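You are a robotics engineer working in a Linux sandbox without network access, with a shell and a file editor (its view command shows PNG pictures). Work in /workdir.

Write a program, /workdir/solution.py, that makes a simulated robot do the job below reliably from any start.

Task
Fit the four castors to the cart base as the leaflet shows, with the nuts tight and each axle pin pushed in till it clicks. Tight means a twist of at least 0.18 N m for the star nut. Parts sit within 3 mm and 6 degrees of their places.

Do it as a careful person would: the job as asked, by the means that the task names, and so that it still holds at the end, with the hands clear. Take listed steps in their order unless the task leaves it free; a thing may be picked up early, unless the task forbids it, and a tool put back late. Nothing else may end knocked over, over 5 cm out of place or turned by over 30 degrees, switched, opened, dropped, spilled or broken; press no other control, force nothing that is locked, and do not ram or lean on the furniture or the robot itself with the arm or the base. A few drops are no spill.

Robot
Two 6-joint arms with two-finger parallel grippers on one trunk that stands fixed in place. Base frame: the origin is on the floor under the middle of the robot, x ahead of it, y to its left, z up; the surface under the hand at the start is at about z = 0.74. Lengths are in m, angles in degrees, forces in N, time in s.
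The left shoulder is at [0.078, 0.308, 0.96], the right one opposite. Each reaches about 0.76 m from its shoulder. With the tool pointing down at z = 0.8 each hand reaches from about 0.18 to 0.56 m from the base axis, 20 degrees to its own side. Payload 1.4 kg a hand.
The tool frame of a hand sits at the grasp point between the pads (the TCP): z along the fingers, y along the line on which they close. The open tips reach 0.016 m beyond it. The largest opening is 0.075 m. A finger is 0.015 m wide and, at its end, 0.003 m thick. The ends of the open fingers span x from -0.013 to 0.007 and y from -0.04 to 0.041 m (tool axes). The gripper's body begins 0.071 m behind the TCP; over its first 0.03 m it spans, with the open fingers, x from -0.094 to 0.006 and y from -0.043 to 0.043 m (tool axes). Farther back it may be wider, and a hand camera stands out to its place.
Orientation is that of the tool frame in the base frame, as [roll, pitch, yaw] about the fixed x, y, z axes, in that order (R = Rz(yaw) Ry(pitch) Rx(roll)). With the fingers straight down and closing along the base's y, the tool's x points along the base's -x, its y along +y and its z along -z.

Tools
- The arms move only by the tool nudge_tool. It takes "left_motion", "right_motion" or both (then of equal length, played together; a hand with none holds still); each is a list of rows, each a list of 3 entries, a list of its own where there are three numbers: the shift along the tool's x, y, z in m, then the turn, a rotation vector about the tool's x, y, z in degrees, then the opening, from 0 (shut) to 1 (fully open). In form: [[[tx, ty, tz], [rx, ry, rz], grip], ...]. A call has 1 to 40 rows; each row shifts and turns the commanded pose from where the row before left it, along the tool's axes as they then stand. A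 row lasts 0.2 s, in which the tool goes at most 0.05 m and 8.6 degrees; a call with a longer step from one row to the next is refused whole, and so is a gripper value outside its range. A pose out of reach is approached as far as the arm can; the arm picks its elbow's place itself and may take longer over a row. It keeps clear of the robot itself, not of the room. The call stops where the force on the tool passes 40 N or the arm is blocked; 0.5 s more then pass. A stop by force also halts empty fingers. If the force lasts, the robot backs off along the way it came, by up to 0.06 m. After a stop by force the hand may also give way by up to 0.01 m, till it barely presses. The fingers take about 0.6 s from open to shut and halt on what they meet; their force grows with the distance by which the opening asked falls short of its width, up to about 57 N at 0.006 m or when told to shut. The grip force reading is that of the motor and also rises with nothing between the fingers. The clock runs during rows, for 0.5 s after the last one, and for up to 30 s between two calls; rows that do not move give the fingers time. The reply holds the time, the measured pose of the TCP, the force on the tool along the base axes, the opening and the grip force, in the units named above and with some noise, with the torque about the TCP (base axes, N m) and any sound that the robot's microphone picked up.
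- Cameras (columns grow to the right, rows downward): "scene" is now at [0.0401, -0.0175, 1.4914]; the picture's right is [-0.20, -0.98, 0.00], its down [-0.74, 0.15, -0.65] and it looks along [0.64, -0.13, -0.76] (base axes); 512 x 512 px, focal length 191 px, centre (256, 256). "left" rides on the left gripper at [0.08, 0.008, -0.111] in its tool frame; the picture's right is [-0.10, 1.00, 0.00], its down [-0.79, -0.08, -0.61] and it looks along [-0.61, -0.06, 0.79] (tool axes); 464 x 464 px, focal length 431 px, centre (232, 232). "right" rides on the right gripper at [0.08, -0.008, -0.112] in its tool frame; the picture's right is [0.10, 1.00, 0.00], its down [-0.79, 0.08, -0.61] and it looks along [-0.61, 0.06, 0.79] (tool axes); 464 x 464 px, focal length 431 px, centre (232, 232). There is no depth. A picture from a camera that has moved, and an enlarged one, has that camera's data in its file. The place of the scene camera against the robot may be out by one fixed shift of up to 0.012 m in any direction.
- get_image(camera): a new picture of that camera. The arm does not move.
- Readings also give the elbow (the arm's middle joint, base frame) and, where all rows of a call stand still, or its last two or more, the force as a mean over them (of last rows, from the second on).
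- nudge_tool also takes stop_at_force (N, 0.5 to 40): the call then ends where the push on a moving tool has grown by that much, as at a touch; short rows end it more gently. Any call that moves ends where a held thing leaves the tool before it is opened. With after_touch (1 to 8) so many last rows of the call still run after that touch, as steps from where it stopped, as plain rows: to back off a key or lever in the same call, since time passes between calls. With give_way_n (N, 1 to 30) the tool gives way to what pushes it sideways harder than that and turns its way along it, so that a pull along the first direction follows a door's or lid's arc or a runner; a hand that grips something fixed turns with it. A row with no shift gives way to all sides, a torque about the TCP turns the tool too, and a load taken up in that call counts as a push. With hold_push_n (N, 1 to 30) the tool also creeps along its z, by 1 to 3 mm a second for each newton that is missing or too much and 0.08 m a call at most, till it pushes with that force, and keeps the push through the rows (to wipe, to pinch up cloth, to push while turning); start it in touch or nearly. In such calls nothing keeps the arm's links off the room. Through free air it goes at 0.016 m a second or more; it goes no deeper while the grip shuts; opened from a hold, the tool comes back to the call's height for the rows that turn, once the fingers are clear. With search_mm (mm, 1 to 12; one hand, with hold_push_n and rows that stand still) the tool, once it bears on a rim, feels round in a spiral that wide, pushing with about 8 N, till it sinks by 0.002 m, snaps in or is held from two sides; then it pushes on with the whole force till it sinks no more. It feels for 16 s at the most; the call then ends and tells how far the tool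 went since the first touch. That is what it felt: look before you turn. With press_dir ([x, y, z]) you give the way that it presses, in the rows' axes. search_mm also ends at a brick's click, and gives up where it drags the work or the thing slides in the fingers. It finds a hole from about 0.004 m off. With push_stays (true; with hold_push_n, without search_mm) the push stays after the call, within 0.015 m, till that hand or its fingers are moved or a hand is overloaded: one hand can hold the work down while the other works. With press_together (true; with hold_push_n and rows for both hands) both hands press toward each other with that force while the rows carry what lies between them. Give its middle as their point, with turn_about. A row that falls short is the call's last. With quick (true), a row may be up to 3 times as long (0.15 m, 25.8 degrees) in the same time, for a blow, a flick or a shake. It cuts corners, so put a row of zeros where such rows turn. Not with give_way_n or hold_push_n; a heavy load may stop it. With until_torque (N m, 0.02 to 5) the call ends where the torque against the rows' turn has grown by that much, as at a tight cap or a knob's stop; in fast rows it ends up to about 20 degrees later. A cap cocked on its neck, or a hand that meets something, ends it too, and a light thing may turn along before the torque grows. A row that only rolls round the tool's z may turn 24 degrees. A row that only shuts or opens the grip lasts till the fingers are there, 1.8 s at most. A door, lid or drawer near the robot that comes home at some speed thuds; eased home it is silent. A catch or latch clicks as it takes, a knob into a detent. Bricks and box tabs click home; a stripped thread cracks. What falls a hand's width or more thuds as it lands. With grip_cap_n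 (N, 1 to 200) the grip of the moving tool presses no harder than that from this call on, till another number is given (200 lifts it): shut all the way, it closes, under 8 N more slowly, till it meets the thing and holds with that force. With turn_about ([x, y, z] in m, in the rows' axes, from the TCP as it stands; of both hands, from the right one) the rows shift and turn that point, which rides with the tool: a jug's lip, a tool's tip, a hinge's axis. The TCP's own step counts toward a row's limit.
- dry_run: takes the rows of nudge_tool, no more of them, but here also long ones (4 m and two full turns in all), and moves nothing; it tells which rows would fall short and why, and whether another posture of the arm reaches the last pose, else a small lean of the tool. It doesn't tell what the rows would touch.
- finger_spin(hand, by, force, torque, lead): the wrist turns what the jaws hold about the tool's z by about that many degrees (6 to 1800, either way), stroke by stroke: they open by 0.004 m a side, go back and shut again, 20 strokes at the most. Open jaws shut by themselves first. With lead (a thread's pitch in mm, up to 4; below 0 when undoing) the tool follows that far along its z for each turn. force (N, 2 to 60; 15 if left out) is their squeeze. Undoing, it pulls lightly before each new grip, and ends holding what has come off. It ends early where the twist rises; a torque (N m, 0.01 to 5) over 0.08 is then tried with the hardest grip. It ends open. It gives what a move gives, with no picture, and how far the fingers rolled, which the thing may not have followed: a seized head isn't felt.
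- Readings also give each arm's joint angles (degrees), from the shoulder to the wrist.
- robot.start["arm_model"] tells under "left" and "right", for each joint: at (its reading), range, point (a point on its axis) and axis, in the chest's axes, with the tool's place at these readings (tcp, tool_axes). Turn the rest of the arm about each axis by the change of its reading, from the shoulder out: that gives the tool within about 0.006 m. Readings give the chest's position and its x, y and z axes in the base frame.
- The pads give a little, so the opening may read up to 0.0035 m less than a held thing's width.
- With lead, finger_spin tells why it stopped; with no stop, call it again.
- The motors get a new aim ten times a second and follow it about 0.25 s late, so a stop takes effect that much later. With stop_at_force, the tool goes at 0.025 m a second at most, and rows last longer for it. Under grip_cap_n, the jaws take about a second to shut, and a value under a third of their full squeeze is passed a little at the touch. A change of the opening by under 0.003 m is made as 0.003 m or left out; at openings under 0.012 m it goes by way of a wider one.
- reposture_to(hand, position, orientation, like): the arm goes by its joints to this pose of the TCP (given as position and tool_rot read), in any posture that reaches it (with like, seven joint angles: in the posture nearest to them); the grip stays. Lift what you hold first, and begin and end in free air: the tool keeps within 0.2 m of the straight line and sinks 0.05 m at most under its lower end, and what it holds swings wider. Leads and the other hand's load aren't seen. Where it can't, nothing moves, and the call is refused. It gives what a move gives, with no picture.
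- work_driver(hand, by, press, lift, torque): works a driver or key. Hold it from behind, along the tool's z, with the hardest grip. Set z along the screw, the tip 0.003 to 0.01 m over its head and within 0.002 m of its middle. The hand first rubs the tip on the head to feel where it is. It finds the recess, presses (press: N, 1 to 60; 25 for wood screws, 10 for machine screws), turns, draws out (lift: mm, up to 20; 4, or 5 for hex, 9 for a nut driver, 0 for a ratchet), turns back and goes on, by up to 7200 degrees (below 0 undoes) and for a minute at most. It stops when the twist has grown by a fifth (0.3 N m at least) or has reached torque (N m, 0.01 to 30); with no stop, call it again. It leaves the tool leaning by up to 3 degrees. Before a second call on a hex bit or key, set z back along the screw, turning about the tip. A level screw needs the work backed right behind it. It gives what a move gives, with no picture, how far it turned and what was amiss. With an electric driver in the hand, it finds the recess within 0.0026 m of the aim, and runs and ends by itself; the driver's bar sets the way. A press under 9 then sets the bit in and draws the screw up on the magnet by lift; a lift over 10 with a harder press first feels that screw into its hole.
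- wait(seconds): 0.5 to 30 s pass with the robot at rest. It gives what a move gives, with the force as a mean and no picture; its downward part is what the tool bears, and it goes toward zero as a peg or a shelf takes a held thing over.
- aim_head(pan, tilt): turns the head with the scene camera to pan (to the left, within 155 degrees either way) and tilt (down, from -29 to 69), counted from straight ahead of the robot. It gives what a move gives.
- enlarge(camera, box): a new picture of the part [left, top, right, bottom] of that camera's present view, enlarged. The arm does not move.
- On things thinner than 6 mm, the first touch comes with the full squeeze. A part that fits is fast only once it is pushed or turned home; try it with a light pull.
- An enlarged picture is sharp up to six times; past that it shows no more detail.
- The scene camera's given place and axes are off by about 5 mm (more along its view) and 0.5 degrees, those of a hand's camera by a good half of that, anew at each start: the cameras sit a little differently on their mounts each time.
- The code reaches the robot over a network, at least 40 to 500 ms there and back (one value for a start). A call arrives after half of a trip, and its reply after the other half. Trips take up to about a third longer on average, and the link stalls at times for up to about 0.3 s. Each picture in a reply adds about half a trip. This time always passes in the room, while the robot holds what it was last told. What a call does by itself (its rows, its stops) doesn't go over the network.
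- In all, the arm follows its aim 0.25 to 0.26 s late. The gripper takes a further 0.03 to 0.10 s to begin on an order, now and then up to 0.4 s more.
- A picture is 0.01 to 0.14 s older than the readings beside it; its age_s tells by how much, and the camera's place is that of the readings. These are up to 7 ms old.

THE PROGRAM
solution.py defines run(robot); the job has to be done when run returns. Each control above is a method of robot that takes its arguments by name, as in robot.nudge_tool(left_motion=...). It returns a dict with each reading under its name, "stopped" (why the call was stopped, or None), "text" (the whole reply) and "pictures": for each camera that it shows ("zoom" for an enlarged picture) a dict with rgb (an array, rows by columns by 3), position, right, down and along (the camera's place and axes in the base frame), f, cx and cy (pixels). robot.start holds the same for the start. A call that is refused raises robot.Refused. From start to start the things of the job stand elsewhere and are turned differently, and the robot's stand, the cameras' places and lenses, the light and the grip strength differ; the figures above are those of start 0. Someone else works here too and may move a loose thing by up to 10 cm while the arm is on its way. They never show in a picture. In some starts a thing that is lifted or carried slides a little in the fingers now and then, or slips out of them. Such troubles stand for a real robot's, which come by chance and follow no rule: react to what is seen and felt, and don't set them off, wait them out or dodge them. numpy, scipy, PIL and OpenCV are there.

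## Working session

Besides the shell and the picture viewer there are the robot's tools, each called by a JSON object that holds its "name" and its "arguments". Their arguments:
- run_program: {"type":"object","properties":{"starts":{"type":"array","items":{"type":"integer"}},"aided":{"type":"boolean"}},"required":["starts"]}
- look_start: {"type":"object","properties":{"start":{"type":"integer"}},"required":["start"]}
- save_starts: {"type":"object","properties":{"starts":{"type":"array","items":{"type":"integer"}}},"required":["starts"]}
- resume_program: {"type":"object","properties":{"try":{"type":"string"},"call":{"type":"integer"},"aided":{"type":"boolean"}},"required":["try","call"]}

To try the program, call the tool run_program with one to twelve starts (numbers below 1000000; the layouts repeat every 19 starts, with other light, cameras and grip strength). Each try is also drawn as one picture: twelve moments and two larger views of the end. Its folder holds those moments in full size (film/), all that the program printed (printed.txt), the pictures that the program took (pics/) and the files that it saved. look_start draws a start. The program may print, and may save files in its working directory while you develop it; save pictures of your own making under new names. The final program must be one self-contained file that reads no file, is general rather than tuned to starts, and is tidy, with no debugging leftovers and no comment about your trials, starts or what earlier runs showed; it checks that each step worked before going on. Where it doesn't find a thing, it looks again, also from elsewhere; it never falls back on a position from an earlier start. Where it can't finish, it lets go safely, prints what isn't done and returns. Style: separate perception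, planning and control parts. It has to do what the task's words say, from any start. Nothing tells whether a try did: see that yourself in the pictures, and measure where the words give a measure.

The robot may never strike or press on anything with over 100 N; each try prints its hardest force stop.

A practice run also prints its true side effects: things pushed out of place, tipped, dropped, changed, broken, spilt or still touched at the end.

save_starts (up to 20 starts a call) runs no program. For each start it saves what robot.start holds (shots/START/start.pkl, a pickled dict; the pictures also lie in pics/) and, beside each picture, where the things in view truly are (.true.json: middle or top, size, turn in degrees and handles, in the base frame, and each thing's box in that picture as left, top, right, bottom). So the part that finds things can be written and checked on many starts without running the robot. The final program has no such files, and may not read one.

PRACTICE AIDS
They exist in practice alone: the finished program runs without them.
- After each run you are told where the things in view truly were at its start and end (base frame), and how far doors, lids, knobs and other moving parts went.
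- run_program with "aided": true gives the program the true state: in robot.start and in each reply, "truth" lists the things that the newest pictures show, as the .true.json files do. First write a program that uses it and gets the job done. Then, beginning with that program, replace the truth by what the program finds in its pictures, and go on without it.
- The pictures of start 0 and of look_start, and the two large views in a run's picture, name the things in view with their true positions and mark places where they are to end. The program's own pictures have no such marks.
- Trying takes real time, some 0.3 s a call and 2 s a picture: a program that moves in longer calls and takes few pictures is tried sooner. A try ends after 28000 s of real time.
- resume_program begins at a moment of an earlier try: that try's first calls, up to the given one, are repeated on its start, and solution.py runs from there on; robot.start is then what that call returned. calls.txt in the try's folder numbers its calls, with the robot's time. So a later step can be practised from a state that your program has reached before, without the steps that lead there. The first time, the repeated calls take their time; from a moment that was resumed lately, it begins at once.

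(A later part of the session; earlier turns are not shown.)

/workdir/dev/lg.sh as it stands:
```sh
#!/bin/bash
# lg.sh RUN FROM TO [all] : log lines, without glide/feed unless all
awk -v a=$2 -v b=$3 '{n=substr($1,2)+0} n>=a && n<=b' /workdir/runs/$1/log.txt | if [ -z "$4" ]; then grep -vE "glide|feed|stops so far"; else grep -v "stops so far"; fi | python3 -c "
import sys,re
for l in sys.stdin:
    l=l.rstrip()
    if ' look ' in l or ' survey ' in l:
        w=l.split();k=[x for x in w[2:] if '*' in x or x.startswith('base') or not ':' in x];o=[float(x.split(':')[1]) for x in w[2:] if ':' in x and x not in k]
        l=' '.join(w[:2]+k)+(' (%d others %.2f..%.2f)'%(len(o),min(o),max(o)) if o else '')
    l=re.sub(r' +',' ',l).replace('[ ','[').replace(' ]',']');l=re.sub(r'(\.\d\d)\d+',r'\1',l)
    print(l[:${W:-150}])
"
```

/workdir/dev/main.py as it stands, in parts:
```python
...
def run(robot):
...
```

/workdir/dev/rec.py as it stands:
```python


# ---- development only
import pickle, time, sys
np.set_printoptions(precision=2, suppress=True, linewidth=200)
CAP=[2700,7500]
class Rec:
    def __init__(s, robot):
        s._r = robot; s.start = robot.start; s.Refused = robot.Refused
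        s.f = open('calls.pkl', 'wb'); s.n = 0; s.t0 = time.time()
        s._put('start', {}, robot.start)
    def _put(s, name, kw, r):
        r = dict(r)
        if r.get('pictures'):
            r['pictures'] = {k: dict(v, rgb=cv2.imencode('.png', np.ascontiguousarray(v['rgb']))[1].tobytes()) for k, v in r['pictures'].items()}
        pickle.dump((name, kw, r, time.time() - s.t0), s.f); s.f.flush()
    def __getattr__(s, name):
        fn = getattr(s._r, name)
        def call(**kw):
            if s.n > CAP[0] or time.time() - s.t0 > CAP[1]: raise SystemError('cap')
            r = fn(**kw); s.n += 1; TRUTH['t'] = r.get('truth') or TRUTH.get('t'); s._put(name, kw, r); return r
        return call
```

View /workdir/pics/m.png

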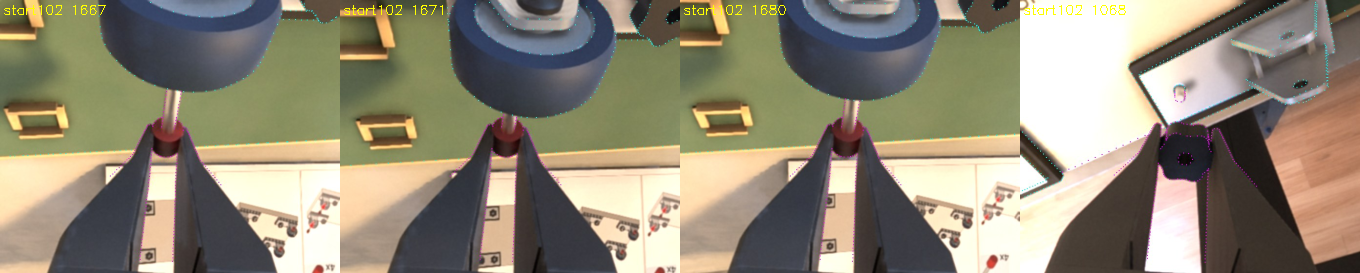

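```bash
cd /workdir; cat > dev/fv.sh <<'E'
#!/bin/bash
# fv.sh COLS SIZE RUN:N N ...
cd /workdir; python3 - "$@" <<'P'
import sys,cv2,glob,numpy as np
cols,size=int(sys.argv[1]),int(sys.argv[2]);ims=[]
for a in sys.argv[3:]:
    if ':' in a: run,a=a.split(':')
    f=min(glob.glob('runs/%s/fits/*.jpg'%run),key=lambda f:abs(int(f[-8:-4])-int(a)))
    im=cv2.imread(f);im=cv2.resize(im,(size,size*im.shape[0]//im.shape[1]),interpolation=cv2.INTER_AREA)
    cv2.putText(im,run[-3:]+' '+f[-8:-4],(3,14),0,.45,(0,255,255));ims.append(im)
ims+=[ims[0]*0]*(-len(ims)%cols if len(ims)>cols else 0)
cv2.imwrite('pics/m.png',np.vstack([np.hstack(ims[i:i+cols]) for i in range(0,len(ims),cols)]))
P
E
W=110 dev/lg.sh 021_start106 1097 1138 a | grep -E "feed" | cut -c1-95; grep -E "gate wheel|entered wheel" runs/021_start106/log.txt | sed -n 3,11p | cut -c1-100; dev/fv.sh 4 340 021_start106:1097 1117 1138 1258
```

```text
[1098] feed 33.2 left 34.9 [0. 0.] [-0.12 0.69 0. 0.35 -0.13 0.11]
[1099] feed 30.9 left 34.7 [0. 0.] [0.38 0.5 0. 0.24 -0.21 -0.03]
[1100] feed 30.7 left 35.3 [0. 0.] [0.38 0.59 0. 0.31 -0.33 0.01]
[1101] feed 30.7 left 39.5 [0. 0.] [0.21 -0.19 0. 0.15 -0.2 0.13]
[1102] feed 30.7 left 39.1 [0. 0.] [-0.09 0.22 0. 0.06 -0.18 0.09]
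[1103] feed 30.7 left 39.3 [1.5 0.] [-0.29 0.62 0. 0.06 -0.18 0.19]
[1104] feed 30.7 left 42.5 [0.75 1.3] [0.73 1.86 0. 0.08 -0.07 -0.21]
[1105] feed 30.7 left 34.3 [-0.75 1.3] [-1.09 0.34 0. -0.31 0.32 -0.2]
[1106] feed 27.9 left 30.1 [-0.52 0.91] [-1.2 -0.18 0. -0.33 0.22 0.]
[1107] feed 24.9 left 29.3 [-0.37 0.64] [-1.01 -0.28 0. -0.33 0.22 -0.1]
[1108] feed 22.9 left 25.0 [-0.26 0.45] [-0.94 -0.51 0. -0.17 0.08 -0.12]
[1109] feed 19.9 left 23.1 [-0.18 0.31] [-1.26 -0.72 0. -0.17 0.09 -0.22]
[1110] feed 16.9 left 20.3 [-0.13 0.22] [-0.66 -0.44 0. -0.01 -0.05 -0.05]
[1111] feed 13.9 left 19.2 [-0.09 0.15] [-0.77 -0.44 0. -0.01 -0.05 -0.05]
[1112] feed 12.8 left 18.3 [-0.06 0.11] [-0.47 -0.65 0. -0.01 -0.06 -0.05]
[1113] feed 11.9 left 18.5 [-1.5 0.] [-0.27 -0.85 0. -0.01 -0.05 -0.15]
[1114] feed 11.7 left 18.2 [-0.75 -1.3] [0.03 -1.05 0. -0.01 -0.05 -0.15]
[1115] feed 11.0 left 22.7 [0.75 -1.3] [1.55 1.27 0. 0.33 -0.23 0.01]
[1118] feed 27.6 left 30.7 [0. 0.] [0.6 1.9 0. 0.36 -0.23 0.25]
[1119] feed 26.7 left 30.3 [0. 0.] [0.53 1.1 0. 0.09 -0.18 0.43]
[1120] feed 25.9 left 30.1 [0. 0.] [0.73 0.7 0. 0.09 -0.18 0.33]
[1121] feed 25.3 left 28.7 [0. 0.] [-0.57 -0.08 0. -0.21 0.2 0.08]
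[1122] feed 23.5 left 26.5 [0. 0.] [-0.6 -0.11 0. -0.05 0.07 -0.04]
[1123] feed 21.3 left 25.7 [0. 0.] [-0.59 -0.2 0. -0.12 0.18 0.02]
[1124] feed 20.5 left 25.5 [1.5 0.] [-1. 0.3 0. -0.12 0.18 0.02]
[1125] feed 19.9 left 26.2 [0.75 1.3] [0.28 1.69 0. 0.16 -0.28 0.07]
[1126] feed 19.9 left 17.4 [-0.75 1.3] [-0.73 -0.54 0. -0.05 0.07 -0.04]
[1127] feed 16.4 left 15.7 [-0.52 0.91] [-1.45 0.16 0. -0.05 0.07 0.06]
[1128] feed 13.4 left 15.6 [-0.37 0.64] [-0.74 -0.74 0. -0.05 0.07 -0.04]
[1129] feed 10.4 left 15.5 [-0.26 0.45] [-0.45 -0.65 0. 0.02 -0.05 -0.11]
[1130] feed 9.1 left 12.9 [-0.18 0.31] [-0.76 -0.65 0. -0.07 -0.03 -0.15]
[1131] feed 6.5 left 12.9 [-0.13 0.22] [-0.76 -0.35 0. 0.02 -0.05 -0.11]
[1132] feed 6.5 left 12.5 [-1.5 0.] [-0.06 -0.86 0. 0.11 -0.07 -0.07]
[1133] feed 5.7 left 12.1 [-0.75 -1.3] [0.15 -1.05 0. 0.02 -0.05 -0.11]
[1134] feed 4.9 left 9.8 [0.75 -1.3] [0.76 -0.44 0. -0.05 0.07 -0.14]
[1135] feed 2.2 left 7.8 [0.53 -0.91] [0.85 -0.25 0. -0.05 0.07 -0.14]
[1136] feed 0.2 left 7.0 [0.37 -0.64] [0.75 0.46 0. -0.05 0.07 -0.14]
[1097] gate wheel aim 0.0 [-0.51  0.74 36.23] 0.1 true-belief [ 0.8 -0.6 -0.2]
[1117] entered wheel left 30.6 [ 1.81 -0.04 30.61] 0.3 true-belief [ 1.   0.1 -0.6]
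[1138] entered wheel left 9.2 [ 0.42 -0.59  9.16] 0.1 true-belief [ 0.4 -0.5 -0.2]
[1150] gate wheel aim 0.0 [ 0.26  0.2  39.78] 0.2 true-belief [ 0.3 -0.3 -0.8]
[1165] entered wheel left 48.1 [ 1.84 -1.86 48.08] 0.4 true-belief [ 0.2  0.1 -0.1]
[1191] entered wheel left 14.0 [ 0.22 -0.06 13.98] 0.3 true-belief [ 1.  -0.3  0. ]
[1202] gate wheel aim 0.0 [ 1.79 -1.47 49.36] 0.4 true-belief [ 0.6  0.1 -0.4]
[1220] entered wheel left 41.7 [ 1.91 -1.81 41.69] 0.2 true-belief [0.3 0.  0.3]
[1244] entered wheel left 11.1 [ 0.7  -0.54 11.12] 0.3 true-belief [ 0.5  0.3 -0.1]
```

View /workdir/pics/m.png

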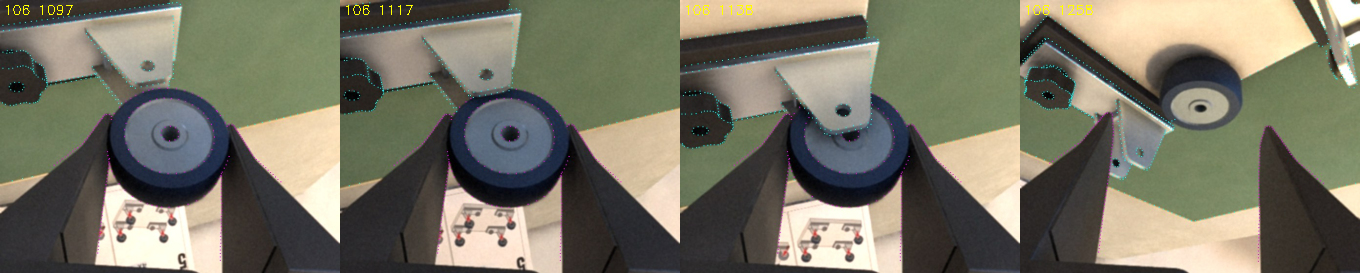

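```bash
cd /workdir; wc -l src/*.py dev/main.py dev/rec.py dev/dbg.py; cat src/p1_geom.py src/p2_shapes.py
```

```text
   143 src/p1_geom.py
   258 src/p2_shapes.py
   359 src/p3_vision.py
   404 src/p4_world.py
   417 src/p5_plan.py
   163 src/p6_arm.py
   453 src/p7_job.py
    67 dev/main.py
    22 dev/rec.py
    32 dev/dbg.py
  2318 total
"""Fits four castors to a cart base: pads, forks, star nuts, wheels and axle pins."""
from collections import Counter
from copy import copy
from itertools import combinations, product

import cv2
import numpy as np
from scipy.spatial import ConvexHull
from scipy.spatial.transform import Rotation

MM = 1e-3
DEG = np.pi / 180
HANDS = ("left", "right")


# ---------------------------------------------------------------- geometry

def turn(axis, angle):
    """Rotation matrix about a coordinate axis; the angle may be an array."""
    c, s = np.cos(angle), np.sin(angle)
    i = "xyz".index(axis)
    j, k = (i + 1) % 3, (i + 2) % 3
    R = np.zeros(np.shape(angle) + (3, 3))
    R[..., i, i] = 1
    R[..., j, j] = R[..., k, k] = c
    R[..., k, j], R[..., j, k] = s, -s
    return R


def pose(R=np.eye(3), p=(0, 0, 0)):
    T = np.zeros(np.broadcast_shapes(np.shape(R)[:-2], np.shape(p)[:-1]) + (4, 4))
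    T[..., :3, :3], T[..., :3, 3], T[..., 3, 3] = R, p, 1
    return T


def shift(x=0., y=0., z=0.):
    return pose(p=(x, y, z))


def inv(T):
    R = np.swapaxes(T[..., :3, :3], -1, -2)
    return pose(R, -(R @ T[..., :3, 3:])[..., 0])


def apply(T, P):
    return np.asarray(P) @ np.swapaxes(T[..., :3, :3], -1, -2) + T[..., None, :3, 3] \
        if np.ndim(P) > 1 else T[..., :3, :3] @ np.asarray(P) + T[..., :3, 3]


def exp_rot(v):
    return Rotation.from_rotvec(v).as_matrix()


def log_rot(R):
    return Rotation.from_matrix(R).as_rotvec()


def moved(T, d):
    """T shifted by d[:3] and turned about its own origin by d[3:], both in the outer axes."""
    return pose(exp_rot(d[3:]) @ T[:3, :3], T[:3, 3] + d[:3])


def difference(A, B):
    """The d for which moved(B, d) is A."""
    return np.r_[A[:3, 3] - B[:3, 3], log_rot(A[:3, :3] @ B[:3, :3].T)]


def line(start, end):
    """Eight even steps from one pose to another."""
    return np.array([moved(start, s * difference(end, start)) for s in np.linspace(.125, 1, 8)])


def wrap(angle, period=2 * np.pi):
    return (angle + period / 2) % period - period / 2


def heading(v):
    return np.arctan2(v[..., 1], v[..., 0])


def hanging(yaw=0., tilt=0., lean=0.):
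    """Tool axes with the fingers down, tilted away from the camera's side and leant sideways."""
    return turn("z", yaw) @ turn("y", np.pi - tilt) @ turn("x", lean)


# ---------------------------------------------------------------- kinematics

class Chain:
    """One arm. Joints: azimuth, shoulder, elbow (0 is straight), wrist pitch, lean and roll."""
    HUB, UPPER, FORE, WRIST = .02, .264, .25225, .074
    TCP = np.array([.044, 0, .1663])
    LOW = np.array([-100, -80, 0, -74.2, -88, -118]) * DEG
    HIGH = np.array([100, 110, 161, 101.8, 88, 118]) * DEG

    def __init__(self, start, hand):
        points = np.array(start["arm_model"][hand]["point"]) + np.round(start["chest position"], 3)
        self.root = np.array([points[0, 0], points[0, 1], points[1, 2]])

    def forward(self, q):
        q = np.moveaxis(q, -1, 0)
        a = np.cumsum(q[1:4], 0)
        links = np.array([self.UPPER, self.FORE, self.WRIST])
        r, z = self.HUB + np.tensordot(links, np.sin(a), 1), np.tensordot(links, np.cos(a), 1)
        R = turn("z", q[0]) @ turn("y", a[2]) @ turn("x", q[4]) @ turn("z", q[5])
        return pose(R, self.root + np.stack([r * np.cos(q[0]), r * np.sin(q[0]), z], -1) + R @ self.TCP)

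    def inverse(self, T, least_bend=0.):
        """Joint angles for a pose. Where the arm falls short, the elbow keeps a least bend or is negative by as much."""
        R = T[..., :3, :3]
        W = T[..., :3, 3] - R @ self.TCP - self.root
        azimuth = heading(W)
        M = turn("z", -azimuth) @ R
        pitch = np.arctan2(M[..., 0, 2], M[..., 2, 2]) % (2 * np.pi)
        r = np.hypot(W[..., 0], W[..., 1]) - self.HUB - self.WRIST * np.sin(pitch)
        z = W[..., 2] - self.WRIST * np.cos(pitch)
        c = (r * r + z * z - self.UPPER ** 2 - self.FORE ** 2) / (2 * self.UPPER * self.FORE)
        elbow = np.arccos(np.clip(c, -1, np.cos(least_bend)))
        shoulder = np.arctan2(r, z) - np.arctan2(self.FORE * np.sin(elbow), self.UPPER + self.FORE * np.cos(elbow))
        return np.stack([azimuth, shoulder, elbow - np.maximum(c - 1, 0) * (not least_bend), pitch - shoulder - elbow,
                         np.arcsin(np.clip(-M[..., 1, 2], -1, 1)), np.arctan2(M[..., 1, 0], M[..., 1, 1])], -1)

    def jacobian(self, q):
        T = self.forward(np.r_[q[None], q + 1e-6 * np.eye(6)])
        return np.array([difference(t, T[0]) for t in T[1:]]).T / 1e-6

    def slack(self, q):
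        """Distance to the nearest joint limit; the elbow counts as straight well before it is."""
        room = np.minimum(q - self.LOW, self.HIGH - q)
        room[..., 2] -= 14 * DEG
        return room.min(-1)

    def between(self, A, B, s):
        """Poses on the way from A to B: the wrist swings round the root, the height changes evenly."""
        ends = []
        for T in (A, B):
            q = self.inverse(T)
            W = T[:3, 3] - T[:3, :3] @ self.TCP - self.root
            ends.append([q[0], q[1:4].sum(), q[4], q[5], np.hypot(*W[:2]), T[2, 3]])
        azimuth, pitch, lean, roll, r, z = (np.outer(1 - s, ends[0]) + np.outer(s, ends[1])).T
        R = turn("z", azimuth) @ turn("y", pitch) @ turn("x", lean) @ turn("z", roll)
        p = self.root + np.stack([r * np.cos(azimuth), r * np.sin(azimuth), z], -1) + R @ self.TCP
        p[:, 2] = z
        return pose(R, p)


# ---------------------------------------------------------------- models of the kit (drawn in mm)

ANY, DARK, RED, BLUE, GLOSSY = range(5)   # how a surface stands out from what lies behind it


def block(xs, ys, zs):
    return np.array([(x, y, z) for x in xs for y in ys for z in zs], float)


def lathe(profile, axis=2, centre=(0, 0, 0), sides=24):
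    """Corners of a turned body; the profile lists (radius, place along the axis)."""
    a = np.arange(sides) * 2 * np.pi / sides
    rings = [np.c_[r * np.cos(a), r * np.sin(a), np.full(sides, h)] for r, h in profile]
    return np.roll(np.concatenate(rings), axis + 1, 1) + centre


class Solid:
    def __init__(self, corners):
        self.hull = ConvexHull(np.asarray(corners, float) * MM)
        self.corners = self.hull.points[self.hull.vertices]
        self.planes = np.unique(self.hull.equations.round(7), axis=0)
        self.centre = (self.corners.min(0) + self.corners.max(0)) / 2
        self.radius = np.linalg.norm(self.corners - self.centre, axis=1).max()

    def depth(self, P):
        return -(P @ self.planes[:, :3].T + self.planes[:, 3]).max(1)

    def hides(self, eye, P, margin):
        """Which sight lines from the eye to the points P pass through the solid, grown by the margin."""
        a = self.planes[:, :3] @ eye + self.planes[:, 3] - margin
        b = P @ self.planes[:, :3].T + self.planes[:, 3] - margin
        t = a / np.where(a == b, 1e-12, a - b)
        enter = np.where(a > 0, np.where(b >= 0, 2, t), 0).max(1)
        return enter < np.where((a <= 0) & (b > 0), t, 1).min(1)


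class Shape:
    """Convex solids, with points on their edges: place, direction, both face normals, tone, crease weight."""

    def __init__(self):
        self.solids, self.rows, self.owner = [], [], []

    def solid(self, corners, tone=ANY, step=2.5, crease=.5):
        solid = Solid(corners)
        hull, due = solid.hull, .5
        for i, face in enumerate(hull.simplices if tone is not None else []):
            for k, j in enumerate(hull.neighbors[i]):
                n, m = hull.equations[i, :3], hull.equations[j, :3]
                if j < i or n @ m > .99999:
                    continue
                a, b = hull.points[np.delete(face, k)]
                length = np.linalg.norm(b - a)
                count, due = divmod(due + length / (step * MM), 1)
                for s in (np.arange(count) + .5) / max(count, 1):
                    self.rows.append(np.r_[a + s * (b - a), (b - a) / length, n, m, tone, crease * (n @ m < .8)])
                    self.owner.append(len(self.solids))
        self.solids.append(solid)
        return self

    def ring(self, centre, radius, axis, facing=1, count=12, weight=1.):
        """The rim of a hole or of a patch of colour on a flat face."""
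        normal = np.eye(3)[axis] * facing
        for spoke in lathe([(1, 0)], axis, sides=count):
            self.rows.append(np.r_[(centre + radius * spoke) * MM, np.cross(normal, spoke), normal, normal, ANY, weight])
            self.owner.append(-1)
        return self

    def glossy_top(self):
        """Marks the rim of the top face, which is black from afar but may shine from near by."""
        for row in self.rows:
            row[12] = GLOSSY if max(row[8], row[11]) > .9 else row[12]
        return self

    def done(self, keep=None):
        rows, owner = np.reshape(self.rows, (-1, 14)), np.array(self.owner)
        for i, solid in enumerate(self.solids):
            free = (owner == i) | (owner < 0) | (solid.depth(rows[:, :3]) < -.05 * MM)
            rows, owner = rows[free], owner[free]
        self.rows = rows[keep(rows[:, :3] / MM)] if keep else rows
        corners = np.concatenate([s.corners for s in self.solids])
        self.corners = corners[ConvexHull(corners).vertices]
        self.centre = (corners.min(0) + corners.max(0)) / 2
        self.radius = np.linalg.norm(corners - self.centre, axis=1).max()
        return self

    def outline(self, eye):
        """Edge points that face the eye: place, direction, inward direction, tone and weight."""
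        P, D, n, m = self.rows[:, :12].reshape(-1, 4, 3).transpose(1, 0, 2)
        front, other = ((eye - P) * n).sum(1) > 0, ((eye - P) * m).sum(1) > 0
        rim = front != other
        weight = np.where(rim, 1, front * self.rows[:, 13])
        rows = np.c_[P, D, -n - m, self.rows[:, 12] * rim, weight][weight > 0]
        for solid in self.solids:
            rows = rows[~solid.hides(eye, rows[:, :3], -.15 * MM)]
        return rows


BOARD_HALF, BOARD_THICK = np.array([.1764, .4415]), .009
BASE_HALF, BASE_TOP = np.array([.102, .152]), .0255
STUD, PEG = np.array([78, 67]), np.array([78, 127])
STUD_TOP, PEG_TOP = 49, 37
PAD_THICK, PLATE_THICK = 8, 3.8
FORK_HOLES, AXLE = (-35, 25), np.array([25, 0, 35])
CHEEK, CATCH = 14.1, 17.3
PIN_HEAD, PIN_SHAFT = 13.3, 27.2
STEPS = ("pad", "fork", "nut", "wheel", "pin")


def bevelled(x, y, bottom, top, bevel):
    return np.r_[block((-x, x), (-y, y), (bottom + bevel, top - bevel)),
                 block((bevel - x, x - bevel), (bevel - y, y - bevel), (bottom, top))]


def board_shape():
    x, y = BOARD_HALF / MM
    return (Shape().solid(block((-x, x), (-y, y), (-9, -4)), step=10, crease=0)
            .solid(block((5.5 - x, x - 5.5), (5.5 - y, y - 5.5), (-.5, 0)), step=10, crease=1)
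            .done(lambda P: np.abs(P[:, 2] + .3) > .25))


def base_shape():
    top = BASE_TOP / MM
    shape = Shape().solid(bevelled(*BASE_HALF / MM, 0, top, 1), step=6, crease=0)
    for corner in block((1, -1), (1, -1), (0,)):
        for place, height, tip in ((STUD, STUD_TOP, 1.75), (PEG, PEG_TOP, 2.25)):
            shape.solid(lathe([(2.9, top), (2.9, height - 2), (tip, height)], 2, np.r_[place, 0] * corner, 16), step=2, crease=0)
    return shape.done()


def pad_shape():
    shape = Shape().solid(bevelled(52, 25, 0, PAD_THICK, .75), DARK, 3, 0)
    for x in (-30, 30):
        shape.ring((x, 0, PAD_THICK), 3.75, 2)
    return shape.done()


def fork_shape():
    shape = Shape().solid(block((-52, 52), (-18, 18), (0, PLATE_THICK)))
    cheek = [(25 + side * half, z) for side in (1, -1) for half, z in ((22.5, PLATE_THICK), (22.5, 5.5), (9.6, 43.9))]
    for side in (1, -1):
        shape.solid([(x, side * y, z) for x, z in cheek for y in (10.9, CHEEK)], step=3)
    shape.ring(AXLE + (0, CHEEK, 0), 3.1, 1, 1, 8).ring(AXLE + (0, -10.9, 0), 3.1, 1, 1, 8).ring(AXLE + (0, 10.9, 0), 3.1, 1, -1, 8)
    shape.solid(lathe([(6.8, -CHEEK), (6.8, -CATCH)], 1, AXLE, 16), DARK, crease=0)
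    for x in (10.3, 39.6):
        shape.solid(block((x - 1.5, x + 1.5), (-11, 11), (PLATE_THICK, 10.3)), None)
    for x in FORK_HOLES:
        shape.ring((x, 0, PLATE_THICK), 3.3, 2)
    return shape.done()


def nut_shape():
    shape = Shape().solid(lathe([(11.9, 6), (11.9, 16)]), DARK, 1.5, .3).solid(lathe([(8, 0), (8, 6)]), DARK, 2, 0)
    for lobe in lathe([(9.5, 0)], sides=6):
        shape.solid(lathe([(4.5, 6), (4.5, 16)], 2, lobe, 12), DARK, 1.5, .3)
    return shape.glossy_top().ring((0, 0, 16), 3.2, 2, 1, 10).ring((0, 0, 0), 3.2, 2, -1, 10).done()


def wheel_shape():
    shape = Shape().solid(lathe([(24.9, -10), (26.9, -6.9), (26.9, 6.9), (24.9, 10)], 1, sides=40), BLUE, 3, 0)
    for side in (1, -1):
        shape.ring((0, 10 * side, 0), 19, 1, side, 36).ring((0, 10 * side, 0), 3.8, 1, side, 10)
    return shape.done()


def pin_shape():
    return (Shape().solid(lathe([(7, -PIN_HEAD), (7, 0)], 0), RED, 1.5, 0)
            .solid(lathe([(2.93, 0), (2.93, 23.3), (1.5, PIN_SHAFT)], 0, sides=16), step=2, crease=0).done())


def cradle_shape():
    return Shape().solid(block((-22, 22), (-14, 14), (0, 8)), None).done()


def rest_shape():
    return (Shape().solid(block((-14, -8), (-9, 9), (0, 7)), None)
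            .solid(block((11, 23), (-7, 7), (0, 11)), None)
            .solid(block((11, 23), (4, 7), (11, 15)), None).solid(block((11, 23), (-7, -4), (11, 15)), None).done())


FINGER = np.array([   # z, x of the straight edge, x of the flared edge, inner face, outer face
    (16, 6.7, -3.85, 0, 2.7), (14, 6.6, -5.7, .2, 2.9), (6, 6.6, -14.9, .1, 4.7), (-7, 6, -26.3, .8, 7.3),
    (-24, 6.9, -41, 1.8, 12.8), (-38, 6.6, -60, 2, 21), (-48, 6.6, -96, 3, 28), (-71, 6.6, -98, 3, 28)])


def finger_shape(side):
    shape = Shape()
    for rows in (FINGER[:4], FINGER[3:6], FINGER[5:]):
        corners = [(x, side * y, z) for z, front, back, inner, outer in rows
                   for x, y in ((front, inner), (front, outer), (back, inner), (back, inner + 2))]
        shape.solid(corners, DARK, 1.5, 0)
    return shape.done(lambda P: P[:, 2] > -23)


SHAPES = dict(board=board_shape(), base=base_shape(), pad=pad_shape(), fork=fork_shape(), nut=nut_shape(),
              wheel=wheel_shape(), pin=pin_shape(), cradle=cradle_shape(), rest=rest_shape())

HALF_TURNS = {axis: pose(turn(axis, np.pi)) for axis in "xyz"}
SYMMETRY = dict(   # the half turns that leave a thing as it is, and the axis about which any turn serves as well
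    board=("z", None), base=("z", None), pad=("z", None), fork=("", None), nut=("", "z"), wheel=("z", "y"), pin=("", "x"))


def likenesses(kind, steps=24):
    flips, axis = SYMMETRY[kind]
    spins = pose(turn(axis, np.arange(steps) * 2 * np.pi / steps)) if axis else np.eye(4)[None]
    return np.concatenate([spins] + [HALF_TURNS[flip] @ spins for flip in flips])


def nearest_like(kind, goal, T):
    """Of the poses that serve as well as the goal, the one that is turned least from T."""
    flips, axis = SYMMETRY[kind]
    options = [goal] + [goal @ HALF_TURNS[flip] for flip in flips]
    if axis:
        j, k = ("xyz".index(axis) + np.array([1, 2])) % 3
        offsets = [inv(G) @ T for G in options]
        options = [G @ pose(turn(axis, np.arctan2(D[k, j] - D[j, k], D[j, j] + D[k, k]))) for G, D in zip(options, offsets)]
    return max(options, key=lambda G: np.trace(G[:3, :3].T @ T[:3, :3]))


def alike(kind, A, B):
    """Whether a plan for a thing at one pose still serves with the thing at the other."""
    change = difference(nearest_like(kind, A, B), B)
    return np.linalg.norm(change[:3]) < .01 and np.linalg.norm(change[3:]) < 10 * DEG


class Site:
    """The place of one part on the base, or on the fork that has been fitted there."""

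    def __init__(self, kind, corner, carrier, mm, yaw=0.):
        self.kind, self.corner, self.carrier = kind, corner, carrier
        self.part, self.done = None, False
        self.local = pose(turn("z", yaw * DEG), np.array(mm) * MM)

    @property
    def parent(self):
        return self.carrier.part if isinstance(self.carrier, Site) else self.carrier

    @property
    def T(self):
        return (self.parent or self.carrier).T @ self.local

    def misfit(self, T):
        """Shift in the site's axes, and turn, by which a part at T is out of place."""
        D = inv(nearest_like(self.kind, self.T, T)) @ T
        return apply(inv(self.T), T[:3, 3]), np.linalg.norm(log_rot(D[:3, :3]))


def leaflet_sites(base):
    """All sites in the leaflet's order of steps. Cheeks face outward; a pin goes in opposite the catch."""
    sites, top = [], BASE_TOP / MM
    for corner in ((1, 1), (1, -1), (-1, 1), (-1, -1)):
        (x, y), side = STUD * corner, corner[1]
        fork = Site("fork", corner, base, (x, y - side * FORK_HOLES[0], top + PAD_THICK), 90 * side)
        sites += [Site("pad", corner, base, (x, side * (STUD[1] + PEG[1]) / 2, top), 90), fork,
                  Site("nut", corner, base, (x, y, top + PAD_THICK + PLATE_THICK)),
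                  Site("wheel", corner, fork, AXLE), Site("pin", corner, fork, AXLE + (0, CHEEK, 0), -90)]
    return sorted(sites, key=lambda site: STEPS.index(site.kind))
```

```bash
cd /workdir; cat src/p3_vision.py
```

```text
# ---------------------------------------------------------------- perception: what is believed

class Belief:
    """One Gaussian over the small corrections of every frame and joint."""

    def __init__(self):
        self.x, self.P = np.zeros(0), np.zeros((0, 0))

    def claim(self, count):
        self.x, self.P = np.pad(self.x, (0, count)), np.pad(self.P, (0, count))
        return np.arange(len(self.x) - count, len(self.x))

    def reset(self, index, sigma):
        self.x[index] = self.P[index] = self.P[:, index] = 0
        self.loosen(index, sigma)

    def loosen(self, index, sigma):
        self.P[index, index] += np.square(sigma)


def spread(shift_mm, turn_deg):
    return np.r_[np.ones(3) * shift_mm * MM, np.ones(3) * turn_deg * DEG]


class Frame:
    """A pose that rides on a parent, known up to a correction in the belief; with a shape, a thing."""
    SWELL = dict(pin=.03, nut=.012, wheel=.003, fork=.002)   # how much larger or smaller light may make a thing look

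    def __init__(self, belief, kind=None, shape=None):
        self.belief, self.index, self.swell = belief, belief.claim(6), belief.claim(1)
        self.kind, self.shape = kind, shape or SHAPES.get(kind)
        self.parent, self.anchor, self.cache = None, np.eye(4), (None, None)
        self.lost, self.sighted, self.score = True, False, 0.

    def put(self, T, parent, sigma):
        self.parent, self.anchor = parent, inv(parent.T) @ T if parent else T
        self.lost = self.sighted = False
        self.belief.reset(self.index, sigma)
        self.belief.reset(self.swell, self.SWELL.get(self.kind, 0))
        return self

    def loosen(self, sigma):
        self.belief.loosen(self.index, sigma)

    @property
    def local(self):
        change = self.belief.x[self.index]
        key = change.tobytes() + self.anchor.tobytes()
        if self.cache[0] != key:
            self.cache = key, moved(self.anchor, change)
        return self.cache[1]

    @property
    def T(self):
        return self.parent.T @ self.local if self.parent else self.local

    @property
    def middle(self):
        return apply(self.T, self.shape.centre)

    def twists(self):
        """How the frame moves, as speed at the origin and spin, with each number of the belief."""
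        S = self.parent.twists() if self.parent else np.zeros((6, len(self.belief.x)))
        R = self.parent.T[:3, :3] if self.parent else np.eye(3)
        S[:, self.index] = np.block([[R, np.cross(self.T[:3, 3], R.T).T], [0 * R, R]])
        return S


class Tool:
    """Where a gripper truly is: the read joint angles plus fixed offsets and a part that wanders with posture."""
    OFFSET = np.array([1.5, 2, 2, 3, 3, 3]) * DEG
    WANDER = np.array([.2, .3, .3, .5, .4, .4]) * DEG

    def __init__(self, belief, chain, T):
        self.belief, self.chain, self.q = belief, chain, chain.inverse(T)
        self.fixed, self.wandering = belief.claim(6), belief.claim(6)
        belief.reset(self.fixed, self.OFFSET)
        belief.reset(self.wandering, self.WANDER)
        self.seen_at, self.cache = self.q, (None, None)

    @property
    def offset(self):
        return self.belief.x[self.fixed] + self.belief.x[self.wandering]

    @property
    def T(self):
        q = self.q + self.offset
        if self.cache[0] != q.tobytes():
            self.cache = q.tobytes(), self.chain.forward(q)
        return self.cache[1]

    @property
    def strange(self):
        """Whether the fixed offsets are still all but unknown."""
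        return np.sqrt(self.belief.P[self.fixed, self.fixed] / self.OFFSET ** 2).mean() > .6

    def twists(self):
        J = self.chain.jacobian(self.q + self.offset)
        J[:3] += np.cross(self.T[:3, 3], J[3:].T).T
        S = np.zeros((6, len(self.belief.x)))
        S[:, self.fixed] = S[:, self.wandering] = J
        return S

    def drift(self):
        """Forgets the wandering part by as much as the posture has changed since the last picture."""
        kept = np.exp(-np.linalg.norm(self.q - self.seen_at) / 1.5 - .02)
        self.belief.x[self.wandering] *= kept
        self.belief.P[self.wandering] *= kept
        self.belief.P[:, self.wandering] *= kept
        self.belief.loosen(self.wandering, self.WANDER * np.sqrt(1 - kept ** 2))
        self.seen_at = self.q


# ---------------------------------------------------------------- perception: pictures

def camera_pose(picture):
    axes = np.array([picture["right"], picture["down"], picture["along"]]).T
    return pose(Rotation.from_matrix(axes).as_matrix(), picture["position"])


class View:
    """A picture with its camera: projects edges and finds them again in the pixels."""
    OPPONENT = np.array([[1 / 3, 1 / 3, 1 / 3], [2.5, -2.5, 0], [-.75, -.75, 1.5]], np.float32).T
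    TONES = np.array([[0, 0, 0], [-1, .6, .67], [0, .5, 0], [0, -.4, 1.3]], np.float32)
    BORDER = 96
    HAND_ROWS = 365   # a hand camera sees only the gripper below this row

    def __init__(self, picture, camera, near=False):
        self.camera, self.f, self.near = camera, picture["f"], near
        self.centre = np.array([picture["cx"], picture["cy"]])
        self.rgb = cv2.GaussianBlur(picture["rgb"].astype(np.float32), (0, 0), .7)
        self.limit = np.array([self.rgb.shape[1], self.HAND_ROWS if near else self.rgb.shape[0]])
        self.slopes, self.maps = None, {}

    def pixels(self, P, T=None):
        Y = apply(inv(self.camera.T if T is None else T), P)
        return self.f * Y[..., :2] / np.maximum(Y[..., 2:], .01) + self.centre

    def inside(self, uv, margin=3):
        return ((uv > margin) & (uv < self.limit - margin)).all(-1)

    def on_plane(self, uv, z):
        T = self.camera.T
        ray = T[:3, :3] @ np.r_[(uv - self.centre) / self.f, 1]
        return T[:3, 3] + ray * (z - T[2, 3]) / ray[2]

    def edges(self, shape, T, blockers=(), clip=True, swell=0.):
        """Visible edge points of a shape: place, pixel, inward normal in the picture, tone, weight."""
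        C = self.camera.T
        rows = shape.outline(apply(inv(T), C[:3, 3]))
        rows[rows[:, 9] == GLOSSY, 9] = ANY if self.near else DARK
        P = apply(T, rows[:, :3])
        uv = self.pixels(P + swell * (P - apply(T, shape.centre)), C)
        seen = self.inside(uv) if clip else np.ones(len(P), bool)
        for other, into, margin in blockers:
            eye, Q = apply(into, C[:3, 3]), apply(into, P)
            rays = (Q - eye) / np.linalg.norm(Q - eye, axis=1)[:, None]
            for solid in other.solids:
                near = seen & (np.linalg.norm(np.cross(rays, solid.centre - eye), axis=1) < solid.radius + margin)
                if near.any():
                    seen[near] = ~solid.hides(eye, Q[near], margin)
        rows, P, uv = rows[seen], P[seen], uv[seen]
        along, inward = (self.pixels(P + 1e-4 * rows[:, k:k + 3] @ T[:3, :3].T, C) - self.pixels(P, C) for k in (3, 6))
        normal = along[:, ::-1] * (-1, 1) / (np.linalg.norm(along, axis=1)[:, None] + 1e-12)
        normal *= np.where((normal * inward).sum(1) < 0, -1, 1)[:, None]
        return np.c_[P, uv, normal, rows[:, 9:]]

    def contrast(self, step, tone):
        """Strength of a step in log colour, for the tone that is expected on its inner side."""
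        step = step @ self.OPPONENT
        return np.where(tone == ANY, np.linalg.norm(step, axis=-1), (step * self.TONES[tone]).sum(-1))

    def match(self, edges, reach):
        """For each edge point, the distance along its normal to the likeliest edge, and how clear that is."""
        uv, normal = edges[:, None, 3:5], edges[:, None, 5:7]
        s = np.arange(-reach - 1, reach + 1.1, .5)
        profile = 0
        for aside in (-1.5, 0, 1.5):
            at = (uv + s[:, None] * normal + aside * normal[..., ::-1] * (1, -1) - .5).astype(np.float32)
            profile = profile + cv2.remap(self.rgb, at[..., 0], at[..., 1], cv2.INTER_LINEAR,
                                          borderMode=cv2.BORDER_REPLICATE) / 3
        step = profile[:, 2:] - profile[:, :-2]
        slope = np.linalg.norm(step, axis=2)
        strength = self.contrast(step / (profile[:, 1:-1] + 12), edges[:, 7:8].astype(int))[:, 1:-1].clip(0)
        peak = (slope[:, 1:-1] >= slope[:, :-2]) & (slope[:, 1:-1] > slope[:, 2:])
        merit = peak * strength / (strength + .06) * np.exp(-.5 * (s[2:-2] / reach) ** 2)
        i, k = np.arange(len(edges)), merit.argmax(1)
        a, b, c = slope[i, k], slope[i, k + 1], slope[i, k + 2]
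        found = merit[i, k] > 0
        clear = ((strength[i, k] - .012) / (strength[i, k] + .04)).clip(0)
        return found * (s[k + 2] + .25 * (a - c) / np.minimum(a - 2 * b + c, -1e-9)), found * clear

    def darkness(self, solid, T, others):
        """The share of a solid's outline that is filled with black which none of the other things accounts for."""
        uv = self.pixels(apply(T, solid.corners))
        rings = [uv.mean(0) + s * (uv - uv.mean(0)) for s in (.3, .55, .8, 1.6, 2, 2.4)]
        inner, outer = (np.clip(np.concatenate(r), 0, self.limit - 1).astype(int) for r in (rings[:3], rings[3:]))
        black, around = (self.contrast(np.log(self.rgb[at[:, 1], at[:, 0]] + 12), DARK) for at in (inner, outer))
        taken = np.zeros(self.rgb.shape[:2], np.uint8)
        for other in others:
            for piece in other.shape.solids:
                cv2.fillConvexPoly(taken, cv2.convexHull(self.pixels(apply(other.T, piece.corners)).astype(np.int32)), 1)
        return np.mean((black > np.percentile(around, 55) + .12) & (taken[inner[:, 1], inner[:, 0]] == 0))

    def response(self, tone, sector):
        """Half-size map of how well an edge of this tone and direction fits at each pixel."""
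        key = tone, sector % (8 if tone == ANY else 16)
        if key not in self.maps:
            if self.slopes is None:
                half = np.log(cv2.resize(self.rgb, None, fx=.5, fy=.5, interpolation=cv2.INTER_AREA) + 12)
                self.slopes = cv2.Sobel(half, -1, 1, 0) / 8, cv2.Sobel(half, -1, 0, 1) / 8
            (dx, dy), c, s = self.slopes, np.float32(np.cos(sector * np.pi / 8)), np.float32(np.sin(sector * np.pi / 8))
            fit = (self.contrast(dx * c + dy * s, tone) - np.abs(self.contrast(dy * c - dx * s, tone))).clip(0)
            fit = cv2.GaussianBlur(cv2.dilate(fit / (fit + .05), np.ones((3, 3))), (0, 0), 1)
            fit[self.limit[1] // 2:] = .25
            self.maps[key] = np.pad(fit, self.BORDER, constant_values=.25)
        return self.maps[key]

    def slide(self, edges, span, count=80, peaks=1):
        """The best shifts in pixels, within the span, of a set of edge points, each with its score."""
        span = min(int(span / 2) + 1, self.BORDER * 2 // 3)
        cells = (edges[:, 3:5] / 2).astype(int) + self.BORDER - span
        usable = ((cells >= 0) & (cells < self.limit // 2 + 2 * (self.BORDER - span))).all(1)
        if usable.sum() < max(8, len(edges) / 2):
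            return [(0., np.zeros(2))]
        weight = np.cumsum(edges[:, 8] * usable)
        picked = np.searchsorted(weight, (np.arange(count) + .5) / count * weight[-1])
        sectors = np.round(heading(edges[picked, 5:7]) * 8 / np.pi)
        total = np.zeros((2 * span + 1, 2 * span + 1), np.float32)
        for u, v, tone, sector in np.c_[cells[picked], edges[picked, 7], sectors].astype(int).tolist():
            total += self.response(tone, sector)[v:v + 2 * span + 1, u:u + 2 * span + 1]
        best = []
        for _ in range(peaks):
            _, top, _, at = cv2.minMaxLoc(total)
            best.append((top / count, 2. * (np.array(at) - span)))
            cv2.circle(total, at, 12, 0, -1)
        return best


class Fit:
    """Corrects the belief until the edges of the given things lie on those of one picture."""
    NOISE = 1.2

    def __init__(self, view, things, blockers):
        self.view, self.things, self.blockers = view, things, blockers
        self.belief = view.camera.belief
        self.prior = self.belief.x.copy()
        self.scores, self.counts, self.information = {}, {}, None

    def edges(self, things=None):
        """The visible edge points of each thing."""
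        view, eye = self.view, self.view.camera.T[:3, 3]
        poses = {b: b.T for b in self.blockers + self.things}
        rays = {b: apply(T, b.shape.centre) - eye for b, T in poses.items()}
        cones = {b: (r / np.linalg.norm(r), np.arcsin(min(1, b.shape.radius / np.linalg.norm(r)))) for b, r in rays.items()}

        def overlap(a, b):
            return np.arccos(np.clip(a[0] @ b[0], -1, 1)) < a[1] + b[1]

        field = view.camera.T[:3, :3] @ np.r_[(view.limit / 2 - view.centre) / view.f, 1]
        field = field / np.linalg.norm(field), np.arctan(np.linalg.norm(view.limit) / 2 / view.f)
        found = {}
        for thing in things or self.things:
            if overlap(cones[thing], field):
                others = [(b.shape, inv(poses[b]), (.8 if b.kind == "finger" else -.3) * MM) for b in self.blockers
                          if b is not thing and overlap(cones[b], cones[thing])]
                edges = view.edges(thing.shape, poses[thing], others, swell=self.belief.x[thing.swell])
                if len(edges) > 3:
                    found[thing] = edges
        return found

    def jacobian(self, found):
        """Change of each edge point's pixel along its normal with each number of the belief."""
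        C, camera = self.view.camera.T, self.view.camera.twists()
        blocks = []
        for thing, edges in found.items():
            Y, n = apply(inv(C), edges[:, :3]), edges[:, 5:7]
            g = (self.view.f / Y[:, 2:] * np.c_[n, -(n * Y[:, :2]).sum(1) / Y[:, 2]]) @ C[:3, :3].T
            blocks.append(np.c_[g, np.cross(edges[:, :3], g)] @ (thing.twists() - camera))
            blocks[-1][:, thing.swell[0]] = (g * (edges[:, :3] - thing.middle)).sum(1)
        return np.concatenate(blocks)

    def solve(self, J, distance, weight, scale):
        used = np.flatnonzero(np.abs(J).max(0) > 1e-6)
        J, P = J[:, used], self.belief.P
        target = distance + J @ (self.belief.x - self.prior)[used]
        error = distance
        for _ in range(3):
            w = weight / (1 + (error / scale) ** 2) ** 2 / self.NOISE ** 2
            H = J.T @ (J * w[:, None])
            A = np.eye(len(used)) + H @ P[np.ix_(used, used)]
            change = P[:, used] @ np.linalg.solve(A, J.T @ (w * target))
            error = target - J @ change[used]
        self.belief.x[:] = self.prior + change
        self.information = used, A, H
        return error

    def doubt(self, found):
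        """Typical uncertainty, in pixels, of where these edges lie."""
        J = self.jacobian(found)
        return np.sqrt(((J @ self.belief.P) * J).sum(1).mean())

    def jumps(self, found, span, peaks=1):
        """Slides and rolls the given edges over the picture as one; gives the beliefs with which they fit best."""
        edges = np.concatenate(list(found.values()))
        offset = edges[:, 3:5] - edges[:, 3:5].mean(0)
        grid = np.arange(-2, 3) if span > 24 else np.arange(-1, 2)
        trials, moves, beliefs = [], [], []
        for roll, zoom in product(grid * 1.5 * DEG, grid * .02):
            move = zoom * offset + roll * offset[:, ::-1] * (-1, 1)
            trial = edges.copy()
            trial[:, 3:5] += move
            trials += [(score, move + slid) for score, slid in self.view.slide(trial, span, 150, min(peaks, 2))]
        for _, move in sorted(trials, key=lambda t: -t[0]):
            if len(moves) < peaks and all(np.abs(move - other).mean() > 5 for other in moves):
                moves.append(move)
                self.solve(self.jacobian(found), (move * edges[:, 5:7]).sum(1), edges[:, 8], 1e3)
                beliefs.append(self.belief.x.copy())
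                self.undo()
        return beliefs

    def lock(self, span=12):
        """Finds the edges as far off as the belief allows; the greater the doubt, the more starts are tried."""
        found = self.edges()
        doubt = self.doubt(found) if found else 0
        if doubt < 2:
            return self.refine()
        starts, ends = self.jumps(found, span + 3 * doubt, 1 if doubt < 8 else 4), []
        for start in starts if len(starts) > 1 else []:
            self.belief.x[:] = start
            self.refine((16, 12, 9, 7, 5, 3))
            ends.append((sum(score * self.counts[t] for t, score in self.scores.items()), self.belief.x.copy()))
        self.belief.x[:] = max(ends, key=lambda e: e[0])[1] if ends else starts[0]
        self.refine()

    def refine(self, reaches=(7, 5, 4, 3, 2, 2)):
        for reach in reaches:
            found = self.edges()
            if not found:
                return
            edges = np.concatenate(list(found.values()))
            distance, clear = self.view.match(edges, reach)
            error = self.solve(self.jacobian(found), distance, clear * edges[:, 8], .35 * reach + .2)
        hits = clear * np.exp(-.5 * (error / .8) ** 2)
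        ends = np.cumsum([len(e) for e in found.values()])[:-1]
        self.counts = {t: e[:, 8].sum() for t, e in found.items()}
        self.scores = {t: np.average(h, weights=found[t][:, 8]) for t, h in zip(found, np.split(hits, ends))}

    def keep(self):
        if self.information:
            (used, A, H), P = self.information, self.belief.P
            P -= P[:, used] @ np.linalg.solve(A, H) @ P[used]
            P[:] = (P + P.T) / 2

    def undo(self):
        self.belief.x[:] = self.prior
        self.information = None
```

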